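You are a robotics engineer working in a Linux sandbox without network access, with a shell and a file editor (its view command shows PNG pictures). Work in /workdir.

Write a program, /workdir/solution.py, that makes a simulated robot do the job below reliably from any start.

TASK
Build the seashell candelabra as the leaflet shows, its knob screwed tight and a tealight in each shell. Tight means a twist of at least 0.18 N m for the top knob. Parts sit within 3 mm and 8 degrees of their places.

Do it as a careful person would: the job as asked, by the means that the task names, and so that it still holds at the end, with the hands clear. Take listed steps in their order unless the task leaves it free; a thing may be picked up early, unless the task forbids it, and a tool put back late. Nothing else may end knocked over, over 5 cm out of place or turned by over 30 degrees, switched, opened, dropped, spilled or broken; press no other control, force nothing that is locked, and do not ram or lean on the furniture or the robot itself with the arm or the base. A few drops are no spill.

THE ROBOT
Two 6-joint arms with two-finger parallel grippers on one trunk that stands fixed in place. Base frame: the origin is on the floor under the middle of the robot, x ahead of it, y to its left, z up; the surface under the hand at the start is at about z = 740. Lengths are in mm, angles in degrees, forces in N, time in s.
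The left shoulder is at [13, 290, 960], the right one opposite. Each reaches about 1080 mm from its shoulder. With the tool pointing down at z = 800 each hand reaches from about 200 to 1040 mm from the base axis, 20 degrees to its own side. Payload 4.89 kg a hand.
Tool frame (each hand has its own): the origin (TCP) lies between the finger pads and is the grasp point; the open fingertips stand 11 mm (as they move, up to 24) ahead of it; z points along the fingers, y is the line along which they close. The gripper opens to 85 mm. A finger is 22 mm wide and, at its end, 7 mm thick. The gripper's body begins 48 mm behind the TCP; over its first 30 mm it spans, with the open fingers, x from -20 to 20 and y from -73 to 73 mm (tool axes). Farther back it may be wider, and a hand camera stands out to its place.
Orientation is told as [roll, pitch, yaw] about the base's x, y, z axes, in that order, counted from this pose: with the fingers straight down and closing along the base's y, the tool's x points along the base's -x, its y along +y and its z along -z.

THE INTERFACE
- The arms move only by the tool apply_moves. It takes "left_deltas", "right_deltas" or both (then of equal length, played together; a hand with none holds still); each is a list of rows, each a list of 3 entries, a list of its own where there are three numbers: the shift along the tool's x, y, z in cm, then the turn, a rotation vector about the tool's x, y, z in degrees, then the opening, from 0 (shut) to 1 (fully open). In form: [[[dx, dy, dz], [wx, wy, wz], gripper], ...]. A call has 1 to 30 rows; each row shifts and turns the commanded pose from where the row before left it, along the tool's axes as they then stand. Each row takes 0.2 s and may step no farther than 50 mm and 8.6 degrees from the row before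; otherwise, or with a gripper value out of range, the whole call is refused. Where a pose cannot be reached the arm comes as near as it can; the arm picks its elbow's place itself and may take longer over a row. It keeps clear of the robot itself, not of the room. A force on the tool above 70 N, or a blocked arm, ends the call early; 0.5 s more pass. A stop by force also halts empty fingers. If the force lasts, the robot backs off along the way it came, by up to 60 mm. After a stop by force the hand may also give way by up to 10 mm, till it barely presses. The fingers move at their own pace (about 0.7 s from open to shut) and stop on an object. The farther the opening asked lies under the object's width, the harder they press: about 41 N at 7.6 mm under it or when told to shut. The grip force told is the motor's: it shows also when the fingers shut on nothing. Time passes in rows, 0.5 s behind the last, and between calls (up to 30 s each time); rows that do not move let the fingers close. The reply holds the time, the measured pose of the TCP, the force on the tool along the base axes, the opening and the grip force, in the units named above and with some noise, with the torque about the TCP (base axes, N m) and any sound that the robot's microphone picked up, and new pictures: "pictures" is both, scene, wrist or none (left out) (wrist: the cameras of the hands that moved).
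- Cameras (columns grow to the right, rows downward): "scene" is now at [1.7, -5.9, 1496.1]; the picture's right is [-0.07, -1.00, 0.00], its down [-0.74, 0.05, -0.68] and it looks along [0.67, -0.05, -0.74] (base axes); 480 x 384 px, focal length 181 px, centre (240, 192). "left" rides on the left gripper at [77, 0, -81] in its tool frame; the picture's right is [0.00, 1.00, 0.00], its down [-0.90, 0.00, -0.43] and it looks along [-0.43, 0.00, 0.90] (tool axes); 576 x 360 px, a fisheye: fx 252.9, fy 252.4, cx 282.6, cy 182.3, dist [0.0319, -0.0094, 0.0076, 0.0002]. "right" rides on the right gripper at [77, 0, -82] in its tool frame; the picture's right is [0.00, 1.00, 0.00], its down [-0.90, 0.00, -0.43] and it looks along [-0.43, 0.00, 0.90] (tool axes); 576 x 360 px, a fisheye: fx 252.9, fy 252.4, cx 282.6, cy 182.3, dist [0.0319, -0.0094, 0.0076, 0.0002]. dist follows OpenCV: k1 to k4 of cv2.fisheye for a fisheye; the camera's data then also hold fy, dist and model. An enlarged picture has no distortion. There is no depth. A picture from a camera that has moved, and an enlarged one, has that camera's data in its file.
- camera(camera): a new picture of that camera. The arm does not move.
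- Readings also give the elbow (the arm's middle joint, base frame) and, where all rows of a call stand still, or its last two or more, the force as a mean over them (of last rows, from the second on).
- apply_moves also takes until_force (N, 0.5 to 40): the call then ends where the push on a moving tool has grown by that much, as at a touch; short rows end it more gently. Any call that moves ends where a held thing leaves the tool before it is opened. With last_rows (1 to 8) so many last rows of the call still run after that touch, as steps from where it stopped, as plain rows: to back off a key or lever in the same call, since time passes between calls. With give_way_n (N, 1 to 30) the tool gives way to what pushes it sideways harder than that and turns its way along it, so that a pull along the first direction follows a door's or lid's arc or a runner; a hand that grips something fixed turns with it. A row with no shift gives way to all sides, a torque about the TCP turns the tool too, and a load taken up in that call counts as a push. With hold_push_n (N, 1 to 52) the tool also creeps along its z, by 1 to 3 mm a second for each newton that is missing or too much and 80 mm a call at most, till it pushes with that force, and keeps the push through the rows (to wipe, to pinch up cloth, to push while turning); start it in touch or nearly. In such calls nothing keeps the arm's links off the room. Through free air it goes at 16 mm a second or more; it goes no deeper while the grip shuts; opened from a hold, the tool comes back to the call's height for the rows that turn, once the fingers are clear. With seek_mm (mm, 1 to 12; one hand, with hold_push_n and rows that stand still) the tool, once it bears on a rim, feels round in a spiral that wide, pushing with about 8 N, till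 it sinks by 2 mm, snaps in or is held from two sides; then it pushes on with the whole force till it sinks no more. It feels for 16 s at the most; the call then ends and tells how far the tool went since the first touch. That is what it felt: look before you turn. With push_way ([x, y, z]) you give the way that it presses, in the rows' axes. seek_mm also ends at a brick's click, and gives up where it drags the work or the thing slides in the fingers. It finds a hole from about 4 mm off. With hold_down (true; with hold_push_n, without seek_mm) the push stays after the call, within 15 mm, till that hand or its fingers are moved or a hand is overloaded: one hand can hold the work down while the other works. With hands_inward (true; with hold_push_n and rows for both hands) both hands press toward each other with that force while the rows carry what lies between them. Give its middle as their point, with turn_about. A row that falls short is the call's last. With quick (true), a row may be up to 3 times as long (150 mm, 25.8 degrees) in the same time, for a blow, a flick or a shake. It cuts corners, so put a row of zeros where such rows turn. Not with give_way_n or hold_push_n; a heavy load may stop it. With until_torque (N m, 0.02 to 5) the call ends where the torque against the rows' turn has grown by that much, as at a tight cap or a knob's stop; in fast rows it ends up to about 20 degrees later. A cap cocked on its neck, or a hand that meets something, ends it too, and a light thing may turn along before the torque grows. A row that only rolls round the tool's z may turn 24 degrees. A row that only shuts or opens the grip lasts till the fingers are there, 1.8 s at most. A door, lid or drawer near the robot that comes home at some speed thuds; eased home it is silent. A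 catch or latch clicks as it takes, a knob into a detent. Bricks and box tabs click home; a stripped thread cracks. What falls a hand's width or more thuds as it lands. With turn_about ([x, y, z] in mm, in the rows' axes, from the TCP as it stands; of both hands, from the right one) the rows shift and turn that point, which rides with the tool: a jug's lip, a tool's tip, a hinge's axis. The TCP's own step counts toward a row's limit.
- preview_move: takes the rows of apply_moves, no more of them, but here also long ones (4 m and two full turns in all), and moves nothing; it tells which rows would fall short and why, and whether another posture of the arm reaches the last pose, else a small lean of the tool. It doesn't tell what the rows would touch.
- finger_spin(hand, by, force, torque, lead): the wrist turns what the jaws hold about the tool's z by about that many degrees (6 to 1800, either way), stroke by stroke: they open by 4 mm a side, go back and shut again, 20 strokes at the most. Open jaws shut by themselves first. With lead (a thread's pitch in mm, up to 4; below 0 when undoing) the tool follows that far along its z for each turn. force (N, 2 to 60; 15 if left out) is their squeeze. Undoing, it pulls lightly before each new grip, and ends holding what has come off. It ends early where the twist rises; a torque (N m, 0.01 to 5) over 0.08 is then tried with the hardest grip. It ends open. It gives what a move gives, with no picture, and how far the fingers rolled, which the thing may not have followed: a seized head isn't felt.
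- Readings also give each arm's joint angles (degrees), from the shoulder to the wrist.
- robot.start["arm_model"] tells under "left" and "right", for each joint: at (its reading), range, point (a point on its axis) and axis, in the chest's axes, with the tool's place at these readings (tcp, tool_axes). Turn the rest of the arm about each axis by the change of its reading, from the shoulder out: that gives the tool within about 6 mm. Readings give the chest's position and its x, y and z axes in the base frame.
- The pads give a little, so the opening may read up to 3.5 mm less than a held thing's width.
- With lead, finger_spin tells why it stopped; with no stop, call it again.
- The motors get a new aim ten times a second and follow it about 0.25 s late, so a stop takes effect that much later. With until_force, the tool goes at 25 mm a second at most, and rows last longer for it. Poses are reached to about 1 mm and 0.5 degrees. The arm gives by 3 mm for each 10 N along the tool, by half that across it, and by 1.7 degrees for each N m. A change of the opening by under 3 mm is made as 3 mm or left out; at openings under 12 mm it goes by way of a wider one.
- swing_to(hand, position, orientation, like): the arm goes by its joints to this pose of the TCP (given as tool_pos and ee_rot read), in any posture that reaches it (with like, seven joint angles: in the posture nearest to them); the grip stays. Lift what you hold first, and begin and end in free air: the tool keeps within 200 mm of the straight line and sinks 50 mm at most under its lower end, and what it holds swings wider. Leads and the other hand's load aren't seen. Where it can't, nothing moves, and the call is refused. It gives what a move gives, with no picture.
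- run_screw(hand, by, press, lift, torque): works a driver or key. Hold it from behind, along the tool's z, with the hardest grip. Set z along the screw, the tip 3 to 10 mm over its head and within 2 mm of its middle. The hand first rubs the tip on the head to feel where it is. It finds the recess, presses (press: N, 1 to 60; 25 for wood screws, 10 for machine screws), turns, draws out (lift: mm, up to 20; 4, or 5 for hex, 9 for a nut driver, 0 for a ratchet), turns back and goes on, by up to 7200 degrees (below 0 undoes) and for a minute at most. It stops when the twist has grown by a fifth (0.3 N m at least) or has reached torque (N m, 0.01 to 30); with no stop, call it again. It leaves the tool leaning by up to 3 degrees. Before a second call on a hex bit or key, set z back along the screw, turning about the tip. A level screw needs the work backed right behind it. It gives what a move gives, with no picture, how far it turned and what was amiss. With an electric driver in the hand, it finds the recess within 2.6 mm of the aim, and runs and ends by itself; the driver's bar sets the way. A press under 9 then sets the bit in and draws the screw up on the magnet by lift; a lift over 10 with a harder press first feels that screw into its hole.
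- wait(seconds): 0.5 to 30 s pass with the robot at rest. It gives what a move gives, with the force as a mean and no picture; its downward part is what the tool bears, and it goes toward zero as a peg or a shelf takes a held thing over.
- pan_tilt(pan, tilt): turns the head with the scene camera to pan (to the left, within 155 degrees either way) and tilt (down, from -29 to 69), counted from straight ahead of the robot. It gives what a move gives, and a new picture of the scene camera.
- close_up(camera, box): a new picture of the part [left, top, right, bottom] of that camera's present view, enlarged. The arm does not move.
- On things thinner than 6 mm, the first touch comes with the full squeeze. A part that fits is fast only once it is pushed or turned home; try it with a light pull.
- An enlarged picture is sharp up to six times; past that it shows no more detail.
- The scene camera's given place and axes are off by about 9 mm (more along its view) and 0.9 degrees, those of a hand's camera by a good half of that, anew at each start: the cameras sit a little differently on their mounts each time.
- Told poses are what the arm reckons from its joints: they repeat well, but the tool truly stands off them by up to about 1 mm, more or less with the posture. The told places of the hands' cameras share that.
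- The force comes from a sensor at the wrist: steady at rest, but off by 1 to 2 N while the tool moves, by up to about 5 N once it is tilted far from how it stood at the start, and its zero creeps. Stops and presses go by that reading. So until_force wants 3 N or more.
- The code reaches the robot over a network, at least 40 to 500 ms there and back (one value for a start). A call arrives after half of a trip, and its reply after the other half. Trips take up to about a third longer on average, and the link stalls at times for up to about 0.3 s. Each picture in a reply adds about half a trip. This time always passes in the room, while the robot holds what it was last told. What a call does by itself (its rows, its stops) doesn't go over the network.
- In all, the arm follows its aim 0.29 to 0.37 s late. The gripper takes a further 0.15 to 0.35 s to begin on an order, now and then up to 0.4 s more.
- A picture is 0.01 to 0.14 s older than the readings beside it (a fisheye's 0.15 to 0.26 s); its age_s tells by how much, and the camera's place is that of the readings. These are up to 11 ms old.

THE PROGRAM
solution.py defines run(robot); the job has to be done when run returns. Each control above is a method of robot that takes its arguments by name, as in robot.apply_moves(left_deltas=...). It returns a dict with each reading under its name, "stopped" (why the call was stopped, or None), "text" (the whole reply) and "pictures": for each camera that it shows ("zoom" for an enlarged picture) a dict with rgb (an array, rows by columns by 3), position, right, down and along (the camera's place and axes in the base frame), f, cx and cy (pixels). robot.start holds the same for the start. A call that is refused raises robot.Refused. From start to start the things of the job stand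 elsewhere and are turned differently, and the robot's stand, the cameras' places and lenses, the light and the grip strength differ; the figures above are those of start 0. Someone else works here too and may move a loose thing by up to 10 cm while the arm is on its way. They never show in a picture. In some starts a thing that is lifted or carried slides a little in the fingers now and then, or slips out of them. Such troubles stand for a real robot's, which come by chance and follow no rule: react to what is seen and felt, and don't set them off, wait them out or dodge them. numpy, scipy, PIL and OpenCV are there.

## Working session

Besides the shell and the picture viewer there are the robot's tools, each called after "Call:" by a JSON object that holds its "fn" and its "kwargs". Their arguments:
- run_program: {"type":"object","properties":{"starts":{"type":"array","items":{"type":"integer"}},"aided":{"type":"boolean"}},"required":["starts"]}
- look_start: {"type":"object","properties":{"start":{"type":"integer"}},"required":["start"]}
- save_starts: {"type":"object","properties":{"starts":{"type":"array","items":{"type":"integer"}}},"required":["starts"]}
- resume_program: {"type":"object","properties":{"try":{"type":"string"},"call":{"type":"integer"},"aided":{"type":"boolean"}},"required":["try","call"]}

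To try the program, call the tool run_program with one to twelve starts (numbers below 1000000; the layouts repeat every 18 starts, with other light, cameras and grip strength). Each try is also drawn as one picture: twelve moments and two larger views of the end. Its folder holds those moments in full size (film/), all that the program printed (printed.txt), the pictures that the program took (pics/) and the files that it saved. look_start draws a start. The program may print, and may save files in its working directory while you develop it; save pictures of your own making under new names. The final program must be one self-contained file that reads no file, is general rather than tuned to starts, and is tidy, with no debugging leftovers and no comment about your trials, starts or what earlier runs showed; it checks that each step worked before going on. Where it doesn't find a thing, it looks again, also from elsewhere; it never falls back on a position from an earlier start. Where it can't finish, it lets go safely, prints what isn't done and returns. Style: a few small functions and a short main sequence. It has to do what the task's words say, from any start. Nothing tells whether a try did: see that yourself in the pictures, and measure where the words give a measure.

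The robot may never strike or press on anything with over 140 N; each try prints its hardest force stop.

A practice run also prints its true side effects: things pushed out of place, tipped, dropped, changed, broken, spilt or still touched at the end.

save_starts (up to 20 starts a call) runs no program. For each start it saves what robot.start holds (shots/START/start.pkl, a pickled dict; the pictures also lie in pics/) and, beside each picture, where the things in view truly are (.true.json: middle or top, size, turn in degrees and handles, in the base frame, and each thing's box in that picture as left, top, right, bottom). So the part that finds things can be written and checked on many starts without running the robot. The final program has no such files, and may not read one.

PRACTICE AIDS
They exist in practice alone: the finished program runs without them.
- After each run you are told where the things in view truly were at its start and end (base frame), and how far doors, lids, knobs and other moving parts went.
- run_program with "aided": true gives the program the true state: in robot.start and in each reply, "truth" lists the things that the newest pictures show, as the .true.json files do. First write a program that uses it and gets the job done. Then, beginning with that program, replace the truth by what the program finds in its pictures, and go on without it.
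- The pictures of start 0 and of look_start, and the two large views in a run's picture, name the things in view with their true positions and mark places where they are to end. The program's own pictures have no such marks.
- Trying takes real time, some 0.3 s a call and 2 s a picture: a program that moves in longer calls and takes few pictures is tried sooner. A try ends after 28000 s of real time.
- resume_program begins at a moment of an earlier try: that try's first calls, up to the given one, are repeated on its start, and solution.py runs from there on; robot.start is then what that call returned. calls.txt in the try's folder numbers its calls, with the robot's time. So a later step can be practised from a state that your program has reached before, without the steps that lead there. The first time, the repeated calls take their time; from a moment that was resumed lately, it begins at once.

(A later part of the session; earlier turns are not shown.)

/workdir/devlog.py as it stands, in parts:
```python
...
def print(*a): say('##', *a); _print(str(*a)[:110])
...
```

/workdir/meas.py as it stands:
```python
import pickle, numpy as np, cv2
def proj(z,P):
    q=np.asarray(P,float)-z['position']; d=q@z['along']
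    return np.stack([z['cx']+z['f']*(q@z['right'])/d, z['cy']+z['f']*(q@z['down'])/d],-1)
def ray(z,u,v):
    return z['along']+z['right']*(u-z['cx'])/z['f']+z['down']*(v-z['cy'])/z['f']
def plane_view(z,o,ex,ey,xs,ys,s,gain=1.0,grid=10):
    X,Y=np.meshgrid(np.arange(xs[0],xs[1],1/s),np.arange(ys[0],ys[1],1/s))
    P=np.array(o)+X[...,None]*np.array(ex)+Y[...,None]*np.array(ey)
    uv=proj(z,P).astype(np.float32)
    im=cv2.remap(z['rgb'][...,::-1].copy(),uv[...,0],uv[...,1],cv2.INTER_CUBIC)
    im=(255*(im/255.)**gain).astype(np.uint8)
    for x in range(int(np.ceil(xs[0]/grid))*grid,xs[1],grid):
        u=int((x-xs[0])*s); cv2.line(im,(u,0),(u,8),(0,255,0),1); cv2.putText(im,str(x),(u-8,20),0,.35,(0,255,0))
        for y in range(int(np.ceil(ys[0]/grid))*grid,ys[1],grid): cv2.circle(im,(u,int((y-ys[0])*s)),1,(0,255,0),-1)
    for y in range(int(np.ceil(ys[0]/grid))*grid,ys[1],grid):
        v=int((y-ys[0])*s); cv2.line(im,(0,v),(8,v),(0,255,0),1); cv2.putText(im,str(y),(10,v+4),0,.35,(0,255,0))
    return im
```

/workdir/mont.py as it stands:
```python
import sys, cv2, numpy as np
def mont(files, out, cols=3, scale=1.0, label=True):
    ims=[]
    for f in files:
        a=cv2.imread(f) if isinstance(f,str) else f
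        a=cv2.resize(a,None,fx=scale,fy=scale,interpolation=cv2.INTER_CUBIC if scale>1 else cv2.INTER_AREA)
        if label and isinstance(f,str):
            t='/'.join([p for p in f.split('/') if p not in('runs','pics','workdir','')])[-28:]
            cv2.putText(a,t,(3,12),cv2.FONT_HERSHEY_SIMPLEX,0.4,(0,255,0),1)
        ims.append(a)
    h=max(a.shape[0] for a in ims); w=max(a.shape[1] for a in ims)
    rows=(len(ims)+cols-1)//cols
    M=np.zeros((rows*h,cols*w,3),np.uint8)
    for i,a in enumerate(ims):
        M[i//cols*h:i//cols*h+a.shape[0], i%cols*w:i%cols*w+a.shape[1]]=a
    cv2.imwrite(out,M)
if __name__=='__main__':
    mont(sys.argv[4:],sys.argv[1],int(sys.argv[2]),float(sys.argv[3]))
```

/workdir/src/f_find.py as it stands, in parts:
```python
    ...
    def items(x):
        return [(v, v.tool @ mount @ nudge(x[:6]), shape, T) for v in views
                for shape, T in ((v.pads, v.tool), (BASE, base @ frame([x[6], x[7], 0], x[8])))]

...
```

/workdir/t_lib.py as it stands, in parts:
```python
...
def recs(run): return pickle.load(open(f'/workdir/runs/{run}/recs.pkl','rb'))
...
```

```bash
cd /workdir && cat src/h_job.py; cat devlog.py; cat build.py ed.py t_lib.py
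```

```text
# ---------------------------------------------------------------- taking parts up and setting them down

LOOK_RISE = 70
KNOB_TORQUE = 0.26
CLOSE_MATCH = 0.4


def look_rise(step):
    return step.drop + (15 if step.support is None else 60)


def in_frame(kind, T, margin):
    """Points round a part, for a picture of it."""
    return np.vstack(carry(T, kind.cloud) + around(margin, margin)[:, None])


def resting_place(bench, part, *groups):
    """A free frame on the table that a grip out of each group can reach, and that grip of the first group."""
    spaces, spots = bench.spaces(part.T), grid(np.arange(420, 821, 40), np.arange(-400, 401, 40), [TABLE])
    spots = spots[bench.on_table(spots, 90)]
    free = cdist(spots[:, :2], bench.points(part.T)[:, :2]).min(axis=1) - norm(part.kind.cloud[:, :2]).max()
    worth = np.minimum(free, 60) - norm(spots - [600, np.clip(part.T[1, 3], -150, 150), TABLE]) / 10
    for spot in [spots[k] for k in np.argsort(-worth) if free[k] > 20][:20]:
        options = []
        for T in [frame(spot, yaw) for yaw in range(0, 360, 30)]:
            best = [min(((g.cost + strain(spaces[g.hand], T @ g.tool, g.hold.width, LOOK_RISE), g) for g in group[:8]),
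                        key=first) for group in groups]
            options.append((sum(cost for cost, _ in best), T, best[0][1]))
        cost, T, grip = min(options, key=first)
        if cost < np.inf:
            return T, grip
    raise Trouble(f"there is no free place to set the {part.kind.name} down")


def choose(bench, step):
    """A loose part for this step, a grip for it and, if the seat needs another grip, where to set it down first."""
    kind, options = step.kind, []
    places = grips(bench.spaces(), kind, bench.seat(step), look_rise(step), *[(0,)] * (kind is KNOBS))
    places = [grip for grip in places if grip.hold.cost < 50]
    for part in bench.loose:
        picks = grips(bench.spaces(part.T), kind, part.T, LOOK_RISE) if part.kind is kind else []
        if picks and places:
            options.append((*best_pair(kind, picks, places), part, picks))
    if not options:
        raise Trouble(f"no {kind.name} can be reached" if places else "its seat is out of reach")
    cost, grip, part, picks = min(options, key=first)
    if grip:
        return part, grip, None
    return (part, *resting_place(bench, part, picks, places)[::-1])


def examine(bench, hand, part, turns):
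    """Has a close look at a loose part; returns it as it truly lies."""
    view = hand.look(in_frame(part.kind, part.T, 18)).behind(bench.cover(part.T))
    score, T = locate(view, part.kind, part.T, 12, turns)
    if score < CLOSE_MATCH:
        bench.misread.append(part)
        raise Trouble("it does not lie where it was seen")
    seen = Part(part.kind, T)
    bench.loose = [seen if other is part else other for other in bench.loose]
    return seen


def find_hinge(bench, shell):
    """A shell's rim fits at every rib when seen aslant, so the way it points is told from above."""
    hand = bench.overlook(carry(shell.T, 15 * UP), 180)
    if hand is None:
        raise Trouble("it lies out of reach")
    examine(bench, hand, shell, range(0, 360, 4))


def approach(bench, step):
    """Brings a hand over a part for this step, and measures where it lies. Returns as `choose` does."""
    bench.scout(step.kind)
    for _ in range(4):
        for part in bench.loose:
            if part.kind is step.kind and part.kind in SHELLS:
                find_hinge(bench, part)
        part, grip, spot = choose(bench, step)
        grip.hand.asked = grip.hold.width + JAW_PLAY
        bench.move(grip.hand, shifted(part.T @ grip.tool, LOOK_RISE * UP))
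        ways = [0, 180] if part.kind is ARMS else [0]
        seen = examine(bench, grip.hand, part, grid(ways, range(-10, 11, 2)).sum(axis=1))
        if norm(seen.T[:3, 3] - part.T[:3, 3]) < 7 and abs(wrap(yaw_of(seen.T) - yaw_of(part.T))) < 8:
            return seen, grip, spot
    raise Trouble("it looks different each time")


def take(bench, part, grip):
    """Comes down on a part from above, grips it and lifts it."""
    hand, tool = grip.hand, part.T @ grip.tool
    hand.go(shifted(tool, 35 * UP), until_force=8)
    hand.go(tool, step=4, until_force=6)
    hand.jaws(part.kind.squeeze)
    hand.grip = grip
    if not hand.holds():
        hand.jaws(grip.hold.width + JAW_PLAY)
        raise Trouble("the fingers did not close on it")
    off = (inv(hand.pose) @ part.T - inv(grip.tool))[:3, 3]
    hand.load = Part(part.kind, shifted(inv(grip.tool), off * [1, 0, 1]))
    bench.loose = [other for other in bench.loose if other is not part]
    hand.rise()


def ease_down(hand, level, catches=()):
    """Lowers the load till it bears, giving way to pushes from the side; returns its height over `level`.

    It goes slowly near that level and through `catches`, the spans of height in which it may meet an edge.
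    """
    zero, push, touched = hand.force, np.zeros(3), False
    for _ in range(40):
        height, side = (hand.pose @ hand.load.T)[2, 3] - level, norm(push[:2])
        bears = push[2] > 11 and side < 1.5 or push[2] > 15 or height < 2 and (touched or push[2] > 4) and side < 3
        if bears or height < -3:
            break
        give = push * [1, 1, 0] / side * min(0.15 + 0.13 * side, 1) if side > 1 else np.zeros(3)
        if touched or push[2] > 2.5:
            touched = hand.shift(give - (0 if push[2] > 8 and side >= 1.5 else 1.2) * UP)
        else:
            low, top = max(span for span in ((-4, 3), *catches) if span[0] < height - 0.9)
            down, step = (height - top, 5) if height > top + 2 else (height - low, 1.2)
            if side > 1:
                hand.shift(give)
            touched = hand.shift(-down * UP, step, until_force=4 if step < 2 else 6)
        if not hand.holds():
            raise Trouble("it slipped out of the fingers")
        push = hand.force - zero
    return (hand.pose @ hand.load.T)[2, 3] - level


def let_go(hand):
    hand.jaws(hand.grip.hold.width + JAW_PLAY)
    hand.load = None
    hand.rise()


def lay_down(bench, hand, T):
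    kind = hand.load.kind
    bench.move(hand, shifted(T @ inv(hand.load.T), LOOK_RISE * UP))
    ease_down(hand, TABLE)
    let_go(hand)
    bench.loose.append(Part(kind, T))


def fetch(bench, step):
    """Returns a hand that holds this step's part in a grip that reaches the seat."""
    for _ in range(3):
        part, grip, spot = approach(bench, step)
        take(bench, part, grip)
        if spot is None:
            return grip.hand
        lay_down(bench, grip.hand, spot)
    raise Trouble("no grip suits both the part and its seat")


# ---------------------------------------------------------------- building

def seated_tool(bench, hand, step):
    """The easiest frame of the tool that puts its load on the step's seat."""
    space, turns = bench.spaces()[hand], range(0, 360, 15 if step.kind.round else 360)
    tools = [bench.seat(step) @ frame(yaw=yaw) @ inv(hand.load.T) for yaw in turns]
    costs = [strain(space, tool, hand.grip.hold.width, look_rise(step)) for tool in tools]
    if min(costs) == np.inf:
        raise Trouble("its seat is out of reach in this grip")
    return tools[np.argmin(costs)]


def take_aim(bench, hand, step):
    """Holds the load over its seat and measures both; returns the tool's frame with the load seated."""
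    tool = seated_tool(bench, hand, step)
    turn = yaw_of(inv(bench.seat(step)) @ tool @ hand.load.T) if step.kind.round else 0
    bench.move(hand, shifted(tool, look_rise(step) * UP))
    kind, T = (POST, bench.base) if step.support is None else bench.parts()[len(bench.loose) + step.support]
    mark = PEGS if kind is ARMS else kind
    view = hand.look(np.vstack([in_frame(mark, T, 8), in_frame(step.kind, hand.pose @ hand.load.T, 8)]))
    score, held = locate_load(view.behind(bench.cover()), hand.load)
    if score < 0.3:
        raise Trouble("it has shifted too far in the fingers")
    hand.load = Part(step.kind, held)
    view = view.behind(bench.cover(T) + step.kind.shape.at(hand.pose @ hand.load.T))
    score, seen = locate_base(view, BASE, T, 9) if kind is POST else locate(view, mark, T, 9)
    if score < CLOSE_MATCH:
        raise Trouble(f"the {kind.name} is not where it was")
    if kind is POST:
        off = seen[:3, 3] - T[:3, 3]
        bench.base = seen if norm(off) > 2 else frame(T[:3, 3] + off / 3, yaw_of(T) + wrap(yaw_of(seen) - yaw_of(T)) / 3)
    else:
        bench.built[step.support] = Part(kind, inv(bench.base) @ seen)
    return bench.seat(step) @ frame(yaw=turn) @ inv(hand.load.T)


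def set_on(bench, hand, step):
    """Slides the load down into its seat; the knob only as far as the tip of the screw."""
    stop = 6 if step.kind is KNOBS else 0
    for offset in ((0, 0), (0, 0), (2, 0), (-2, 0), (0, 2), (0, -2)):
        tool = shifted(take_aim(bench, hand, step), [*offset, 0])
        hand.go(shifted(tool, (step.drop + 9) * UP))
        hand.go(shifted(tool, (step.drop + 5) * UP))
        catches = [(max(step.drop - stop - 22, -4), step.drop - stop + 5)]
        if abs(ease_down(hand, bench.seat(step)[2, 3] + stop, catches)) < 2.5:
            return
        hand.rise()
    raise Trouble("it does not go into its seat")


def screw_down(bench, hand, step):
    """Turns the knob till the wrist feels that it is tight."""
    for _ in range(6):
        stopped = hand.read(bench.robot.finger_spin(hand=hand.side, by=1800, force=15, torque=KNOB_TORQUE, lead=1))
        if stopped:
            break
    height = (hand.pose @ hand.load.T)[2, 3] - bench.seat(step)[2, 3]
    let_go(hand)
    if "torque asked for" not in str(stopped) or height > 3.5:
        raise Trouble(f"it did not come tight, {height:.0f} mm over its seat: {stopped}")


def seated(bench, hand, step):
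    """Looks whether the step's part sits in its place."""
    seat = bench.seat(step)
    score, T = locate(hand.look(in_frame(step.kind, seat, 12)).behind(bench.cover()), step.kind, seat, 8)
    return score > CLOSE_MATCH and norm(T[:3, 3] - seat[:3, 3]) < 5


def fit_part(bench, step):
    hand = fetch(bench, step)
    set_on(bench, hand, step)
    if step.kind is KNOBS:
        screw_down(bench, hand, step)
    else:
        let_go(hand)
    if not seated(bench, hand, step):
        raise Trouble("it does not sit in its place")


def fit_again(bench, step):
    """After a mishap, looks at everything afresh; a part that slipped may have fallen into its place."""
    empty_hands(bench)
    take_stock(bench)
    if step.kind in bench.wanted() and step.kind is not KNOBS:
        hand = bench.overlook(carry(bench.seat(step), 15 * UP), 200, slant=30)
        if hand and seated(bench, hand, step):
            return
    fit_part(bench, step)


def empty_hands(bench):
    """Sets down what the hands still hold, and parks them."""
    for hand in bench.hands:
        if hand.load and not hand.holds():
            hand.load = None
        hand.rise()
        if hand.load:
            grip = hand.grip._replace(tool=inv(hand.load.T))
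            lay_down(bench, hand, resting_place(bench, Part(hand.load.kind, hand.pose @ hand.load.T), [grip])[0])
    bench.park()


def knob_grips(bench, base):
    """The upright grips that could turn the knob if the base stood at this frame."""
    knob = next(step for step in STEPS if step.kind is KNOBS)
    return grips(bench.spaces(bench.base), KNOBS, base @ knob.seat, look_rise(knob) + 10, (0,))


def draw_base_nearer(bench):
    """Sets the bare base, by its post, just so much nearer that a hand can turn the knob on it."""
    options = [(np.inf, None)]
    for length, way in grid([42, 80, 120], range(120, 241, 30)):
        T = shifted(bench.base, length * heading(way))
        if not overlap(carry(T, around(81, 6)), bench.points(bench.base)):
            options += [(length + grip.cost, length * heading(way)) for grip in knob_grips(bench, T)[:1]]
    by, holds = min(options, key=first)[1], grips(bench.spaces(bench.base), POST, bench.base, 50)
    if by is None or not holds:
        raise Trouble("the base stands too far off")
    hand, hand.grip = holds[0].hand, holds[0]
    hand.asked = hand.grip.hold.width + JAW_PLAY
    bench.move(hand, shifted(bench.base @ hand.grip.tool, 50 * UP))
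    hand.go(bench.base @ hand.grip.tool, step=4, until_force=6)
    hand.jaws(0)
    for leg in (8 * UP, by, -8 * UP):
        if not hand.holds() or hand.shift(leg, step=5):
            break
    let_go(hand)
    bench.find_base()
    if not knob_grips(bench, bench.base):
        raise Trouble("the base did not come along")


def take_stock(bench):
    bench.find_base()
    bench.survey()
    if not bench.built and not knob_grips(bench, bench.base):
        draw_base_nearer(bench)


def persist(bench, what, action, *args, again=None):
    """Does an action and, where that fails, does it again a few times."""
    for attempt in [action] + 6 * [again or action]:
        try:
            return attempt(bench, *args)
        except (Trouble, bench.robot.Refused) as trouble:
            print(f"{what}: {trouble}")
    raise Trouble(f"{what} failed")


def run(robot):
    bench = Bench(robot)
    try:
        persist(bench, "measuring the cameras", Bench.calibrate)
        persist(bench, "finding the parts", take_stock)
        for step in STEPS:
            persist(bench, f"fitting the {step.kind.name}", fit_part, step, again=fit_again)
            bench.built.append(Part(step.kind, inv(bench.base) @ bench.seat(step)))
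        print("The candelabra is built.")
    except Trouble as trouble:
        print(f"{trouble}. Not fitted: {', '.join(step.kind.name for step in STEPS[len(bench.built):])}.")
    try:
        persist(bench, "clearing the hands", empty_hands)
    except Trouble as trouble:
        print(f"{trouble}.")


# ---- dev logging
import pickle, time, traceback
np.set_printoptions(precision=1, suppress=True, linewidth=200)
DEV = dict(truth=[], recs=[], t0=time.time(), sim=0, bench=None)
_print, LOG = print, open('log.txt', 'w')
def say(*a): _print(f"[{DEV['sim']:4.0f}|{time.time()-DEV['t0']:4.0f}]", *a, flush=True, file=LOG)
def print(*a): say('##', *a); _print(str(*a)[:110])
class Spy:
    def __init__(s, robot): s.r = robot; s.start = robot.start; s.Refused = robot.Refused
    def __getattr__(s, name):
        f = getattr(s.r, name)
        def call(**kw):
            r = f(**kw)
            if r.get('pictures'): DEV['truth'] = r.get('truth') or []; DEV['pic'] = list(r['pictures'].values())[0]
            DEV['sim'] = r.get('time_s', DEV['sim'])
            if r.get('stopped') or name == 'finger_spin': 'as much as was asked' in str(r.get('stopped')) or say('   !', name, r.get('stopped'), r.get('fingers rolled', ''))
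            return r
        return call
def near_truth(name, T):
    ts = [t for t in DEV['truth'] if name.split()[-1] in t['name']]
    if not ts: return ''
    c = carry(T, [2.8 if 'shell' in name else 0, 0, 0])
    t = min(ts, key=lambda t: norm(np.array([*t['centre'][:2], t['foot_top_z'][0]]) - c))
    return f"| err {c - [*t['centre'][:2], t['foot_top_z'][0]]} yaw {wrap(yaw_of(T) - t['yaw'], 90 if name == 'base' else 360):.0f} tilt {t['tilt']}"
def record(tag, view, **kw):
    b = DEV['bench']; pk = lambda p: p and (p.kind.name, p.T)
    DEV['recs'].append(dict(tag=tag, pic=DEV['pic'], pose=view.pose, tool=getattr(view, 'tool', None), truth=DEV['truth'], base=b.base, leaflet=b.leaflet, table=b.table,
        loose=[pk(p) for p in b.loose], built=[pk(p) for p in b.built], hands=[dict(pose=h.pose, opening=h.opening, load=pk(h.load), mount=h.mount) for h in b.hands], **kw))
def wrapfn(name, after):
    f = globals()[name]
    def g(*a, **k):
        r = f(*a, **k); after(r, *a, **k); return r
    globals()[name] = g
def _locate(r, view, kind, T, reach, turns=None):
    say(f'  locate {kind.name} {r[0]:.2f} d', r[1][:3, 3] - T[:3, 3], f'{wrap(yaw_of(r[1]) - yaw_of(T)):.1f}', near_truth(kind.name, r[1]))
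    record('locate', view, kind=kind.name, T=T, result=r, reach=reach, turns=turns, ground=view.ground, peg=kind is PEGS)
def _base(r, view, shape, T, reach):
    say(f'  base {r[0]:.2f} d', r[1][:2, 3] - T[:2, 3], f'{wrap(yaw_of(r[1]) - yaw_of(T)):.1f}', near_truth('base', r[1])); record('base', view, T=T, result=r)
def _load(r, view, load):
    a, b, T = DEV['load']; D = T @ inv(load.T)
    say(f'  load {a:.2f}>{b:.2f}', 'SLID' * (r[1] is not load.T), 'd', view.tool[:3, :3] @ (T[:3, 3] - load.T[:3, 3]), f'pitch {np.degrees(np.arctan2(D[0, 2], D[0, 0])):.1f}', near_truth(load.kind.name, view.tool @ r[1])); record('load', view, result=(b, T))
def _choose(r, bench, step):
    say(f'step {len(bench.built)} {step.kind.name} at', r[0].T[:2, 3], r[1].hand.side, tuple(r[1].hold[:2]), 'tilt', r[1].tilt, f'cost {r[1].cost:.1f}', '' if r[2] is None else f'restage {r[2][:2, 3]}')
wrapfn('locate', _locate); wrapfn('locate_base', _base); wrapfn('locate_load', _load); wrapfn('choose', _choose)
wrapfn('fit_mount', lambda r, views, m, b: say('mount', (inv(m) @ r[0])[:3, 3], near_truth('base', r[1])))
wrapfn('take', lambda r, bench, part, grip: say(f'  took, opening {grip.hand.opening}'))
_ease, _shift = ease_down, Hand.shift
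def ease_down(hand, level, *a, **k):
    p0, f0, trace = hand.pose, hand.force, []
    def shift(s, by, *aa, **kk):
        r = _shift(s, by, *aa, **kk); F = s.force - f0
        trace.append(f"{(s.pose @ s.load.T)[2, 3] - level:.1f}" + (f"{F.round(0).astype(int).tolist()}".replace(' ', '') if norm(F) > 1.2 else '') + '!' * bool(r)); return r
    Hand.shift = shift
    try: return _ease(hand, level, *a, **k)
    finally: Hand.shift = _shift; say('  ease side', hand.pose[:2, 3] - p0[:2, 3], ' '.join(trace))
_spin = let_go
def let_go(hand):
    if hand.load and hand.load.kind is KNOBS: say('  knob at', (hand.pose @ hand.load.T)[2, 3] - TABLE)
    _spin(hand)
wrapfn('seated', lambda r, *a: r or say('  NOT SEATED'))
_survey = Bench.survey
def survey(s):
    _survey(s); say('survey: missing', [k.name for k in s.wanted()])
Bench.survey = survey
_init = Bench.__init__
def init(s, robot): DEV['bench'] = s; _init(s, robot)
Bench.__init__ = init
_run = run
def run(robot):
    try: _run(Spy(robot)); say('END built', len(DEV['bench'].built))
    except Exception: traceback.print_exc(file=__import__('sys').stdout)
    pickle.dump(DEV['recs'], open('recs.pkl', 'wb'))
import glob,sys
s=''.join(open(f).read() for f in sorted(glob.glob('/workdir/src/*.py')))
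if 'dev' in sys.argv: s+=open('/workdir/devlog.py').read()
for a in sys.argv[1:]:
    if a.endswith('.py'): s+=open(a).read()
compile(s,'solution.py','exec'); open('/workdir/solution.py','w').write(s); print(len(s.splitlines()),'lines')
def sub(f,*pairs):
    s=open(f).read()
    for a,b in zip(pairs[::2],pairs[1::2]):
        if isinstance(a,tuple): a=s[s.index(a[0]):s.index(a[1],s.index(a[0])+1)] if a[1] else s[s.index(a[0]):]
        assert a in s,(f,a); s=s.replace(a,b)
    open(f,'w').write(s)
import pickle,sys,time,glob
DEV={}
for f in sorted(glob.glob('/workdir/src/[a-h]_*.py')): exec(compile(open(f).read(),f,'exec'))
from mont import mont
from meas import plane_view
np.set_printoptions(precision=2,suppress=True,linewidth=200)
N=frame([77,0,-81.3])@frame(pitch=-25.5)@frame(yaw=90)
def load(k): return pickle.load(open(glob.glob(f'/workdir/runs/00[89]_start{k}/log.pkl')[0],'rb'))
def mk(entry,mount=N,op=None):
    z,(p,R)=entry
    tool=frame(p); tool[:3,:3]=R
    v=View(z,tool@mount); v.tool=tool
    if op is not None:
        v.pads,rest=finger_shapes(op); v=v.behind([(tool,s) for s in rest])
    return v
def draw(view,shape,T,sp=1.5,g=0.6,im=None,col=(0,255,0)):
    if im is None: im=(255*(view.rgb[...,::-1]/255.)**g).astype(np.uint8).copy()
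    pts,px,n,_=view.edges(shape,T,sp)
    for p in px: cv2.circle(im,(int(p[0]*8),int(p[1]*8)),6,col,-1,cv2.LINE_AA,3)
    return im
def pv(v,*a,**k):
    z=dict(rgb=v.rgb,f=v.f,cx=v.centre[0],cy=v.centre[1],position=v.pose[:3,3],right=v.pose[:3,0],down=v.pose[:3,1],along=v.pose[:3,2])
    return plane_view(z,*a,**k)
KINDS={k.name:k for k in [BEADS,ARMS,KNOBS,TEALIGHTS,POST]+SHELLS}
def recs(run): return pickle.load(open(f'/workdir/runs/{run}/recs.pkl','rb'))
def rview(r):
    """view (fingers as cover), bench, hand dict"""
    b=Bench.__new__(Bench); b.base,b.leaflet,b.table=r['base'],r['leaflet'],r['table']
    b.loose=[Part(KINDS[n],T) for n,T in r['loose']]; b.built=[Part(KINDS[n],T) for n,T in r['built']]
    v=View(r['pic'],r['pose']); h=None
    if r['tool'] is not None:
        h=dict(min(r['hands'],key=lambda h:norm(h['pose'][:3,3]-r['tool'][:3,3])))
        pads,f=finger_shapes(h['opening']); v=v.behind([(r['tool'],s) for s in f]); v.tool,v.pads=r['tool'],pads
        if h['load']: h['load']=Part(KINDS[h['load'][0]],h['load'][1])
    v.ground=r.get('ground',v.ground)
    return v,b,h
def rdraw(r,g=.6):
    v,b,h=rview(r); s,T=r['result']
    if r['tag']=='load': v=v.behind(b.cover()); im=draw(v,h['load'].kind.shape,v.tool@T,1,g,col=(0,0,255)); im=draw(v,h['load'].kind.shape,v.tool@h['load'].T,1,im=im)
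    else:
        c=b.cover(b.base if r['tag']=='base' else r['T'])
        if h and h['load']: c+=h['load'].kind.shape.at(v.tool@h['load'].T)
        im=draw(v.behind(c),BASE if r['tag']=='base' else PEG if r.get('peg') else KINDS[r['kind']].shape,T,1.5,g)
    cv2.putText(im,f"{r['tag']} {r.get('kind','')} {s:.2f}",(4,20),0,.6,(0,0,255),2)
    return cv2.resize(im,(576,576)) if im.shape[0]!=576 else im
```

```bash
cd /workdir && cat > tmp/q1.py <<'E'
import sys; sys.path.insert(0,'/workdir')
from t_lib import *
import collections
S=collections.defaultdict(list)
for d in sorted(glob.glob('runs/01[78]_start*')):
    try: R=recs(d[5:])
    except Exception as e: print(d,e); continue
    for i,r in enumerate(R):
        k=r['tag']+':'+r.get('kind','')+(':peg' if r.get('peg') else '')+(':seat' if r.get('reach')==8 else ':aim' if r.get('reach')==9 else '')
        S[k].append((round(float(r['result'][0]),2),d[5:],i))
for k,v in sorted(S.items()):
    v.sort(); print(k,len(v),'median',v[len(v)//2][0],[(a,b.replace('_start','/'),c) for a,b,c in v[:7]])
E
python3 tmp/q1.py; ls runs | tail -30
```

```text
base: 268 median 0.76 [(0.44, '018/9', 36), (0.51, '018/9', 17), (0.52, '018/0', 33), (0.53, '018/0', 17), (0.56, '018/12', 39), (0.57, '017/4', 16), (0.58, '018/5', 70)]
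load: 245 median 0.68 [(0.52, '017/2', 3), (0.53, '017/2', 11), (0.54, '018/0', 20), (0.54, '018/11', 21), (0.55, '018/11', 13), (0.55, '018/13', 74), (0.55, '018/3', 21)]
locate:arm 87 median 0.69 [(0.07, '018/11', 38), (0.45, '017/2', 33), (0.47, '017/1', 33), (0.5, '017/4', 33), (0.51, '017/3', 38), (0.55, '017/1', 25), (0.56, '017/4', 25)]
locate:arm:peg:aim 52 median 0.66 [(0.45, '018/7', 42), (0.5, '018/13', 58), (0.53, '018/3', 43), (0.54, '017/1', 52), (0.55, '017/1', 42), (0.55, '018/10', 44), (0.57, '017/3', 50)]
locate:arm:seat 51 median 0.6 [(0.41, '018/14', 34), (0.43, '018/6', 34), (0.45, '018/7', 34), (0.47, '018/12', 36), (0.48, '018/3', 27), (0.49, '018/10', 36), (0.5, '018/10', 34)]
locate:bead 82 median 0.76 [(0.62, '017/2', 21), (0.63, '017/1', 21), (0.64, '018/14', 27), (0.67, '017/2', 13), (0.67, '018/10', 11), (0.68, '018/0', 27), (0.69, '017/1', 13)]
locate:bead:seat 48 median 0.72 [(0.65, '018/12', 22), (0.65, '018/13', 24), (0.65, '018/7', 22), (0.65, '018/8', 22), (0.66, '018/3', 31), (0.66, '018/5', 6), (0.66, '018/8', 6)]
locate:knob 28 median 0.72 [(0.5, '018/5', 87), (0.63, '018/5', 43), (0.63, '018/5', 71), (0.63, '018/5', 85), (0.64, '018/5', 57), (0.67, '017/2', 37), (0.68, '017/3', 46)]
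locate:knob:seat 10 median 0.8 [(0.78, '018/0', 38), (0.78, '018/14', 38), (0.78, '018/3', 39), (0.79, '018/12', 40), (0.8, '018/11', 44), (0.8, '018/13', 42), (0.81, '018/6', 38)]
locate:orange shell 33 median 0.81 [(0.75, '017/3', 52), (0.75, '018/3', 46), (0.76, '018/3', 45), (0.77, '017/2', 42), (0.77, '017/2', 45), (0.77, '017/3', 57), (0.77, '018/13', 49)]
locate:orange shell:aim 8 median 0.79 [(0.68, '017/2', 60), (0.74, '018/10', 67), (0.75, '017/4', 61), (0.76, '018/3', 70), (0.79, '017/1', 64), (0.81, '018/13', 71), (0.81, '018/6', 65)]
locate:orange shell:seat 10 median 0.78 [(0.76, '018/13', 52), (0.77, '018/10', 50), (0.77, '018/14', 48), (0.77, '018/3', 51), (0.78, '018/0', 50), (0.78, '018/6', 48), (0.78, '018/8', 49)]
locate:pink shell 31 median 0.74 [(0.67, '017/1', 53), (0.67, '018/3', 53), (0.69, '018/0', 52), (0.69, '018/3', 52), (0.7, '017/1', 49), (0.7, '018/11', 56), (0.71, '017/3', 58)]
locate:pink shell:aim 8 median 0.83 [(0.69, '017/4', 65), (0.76, '017/2', 64), (0.77, '018/10', 71), (0.81, '018/12', 73), (0.83, '017/1', 68), (0.83, '018/3', 74), (0.86, '018/6', 69)]
locate:pink shell:seat 8 median 0.77 [(0.74, '018/0', 55), (0.74, '018/8', 54), (0.75, '018/12', 55), (0.76, '018/11', 59), (0.77, '018/3', 58), (0.79, '018/10', 55), (0.81, '018/6', 53)]
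locate:purple shell 32 median 0.78 [(0.71, '018/3', 40), (0.72, '018/0', 39), (0.72, '018/12', 42), (0.73, '017/2', 38), (0.74, '017/3', 51), (0.74, '017/4', 41), (0.74, '018/0', 40)]
locate:purple shell:aim 8 median 0.71 [(0.68, '018/10', 63), (0.68, '018/13', 67), (0.69, '017/1', 60), (0.69, '017/4', 57), (0.71, '018/12', 65), (0.72, '018/3', 66), (0.78, '018/6', 61)]
locate:purple shell:seat 10 median 0.73 [(0.67, '018/10', 45), (0.71, '018/11', 49), (0.71, '018/13', 47), (0.71, '018/14', 43), (0.71, '018/3', 44), (0.73, '018/0', 45), (0.76, '018/8', 44)]
locate:tealight 44 median 0.73 [(0.54, '017/2', 58), (0.57, '018/6', 59), (0.57, '018/6', 71), (0.61, '018/10', 61), (0.63, '018/6', 63), (0.64, '018/12', 71), (0.65, '018/10', 69)]
locate:tealight:seat 19 median 0.75 [(0.69, '018/10', 64), (0.69, '018/13', 76), (0.7, '018/10', 76), (0.7, '018/12', 78), (0.72, '018/12', 70), (0.72, '018/12', 74), (0.72, '018/13', 72)]
locate:white shell 55 median 0.59 [(0.03, '018/0', 58), (0.15, '018/11', 63), (0.15, '018/8', 57), (0.37, '018/8', 55), (0.39, '018/0', 56), (0.41, '018/12', 58), (0.41, '018/6', 54)]
locate:white shell:aim 7 median 0.79 [(0.71, '017/1', 72), (0.73, '018/12', 77), (0.78, '018/10', 75), (0.79, '017/2', 68), (0.79, '017/4', 69), (0.83, '018/3', 78), (0.85, '018/13', 79)]
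locate:white shell:seat 5 median 0.75 [(0.68, '018/3', 63), (0.72, '018/13', 64), (0.75, '018/10', 60), (0.82, '018/12', 62), (0.86, '018/6', 58)]
008_start9
009_start12
009_start13
009_start14
009_start15
009_start16
009_start17
010_start0
011_start0
012_start0
013_start0
014_start0
015_start0
016_start0
017_start1
017_start2
017_start3
017_start4
018_start0
018_start10
018_start11
018_start12
018_start13
018_start14
018_start3
018_start5
018_start6
018_start7
018_start8
018_start9
```

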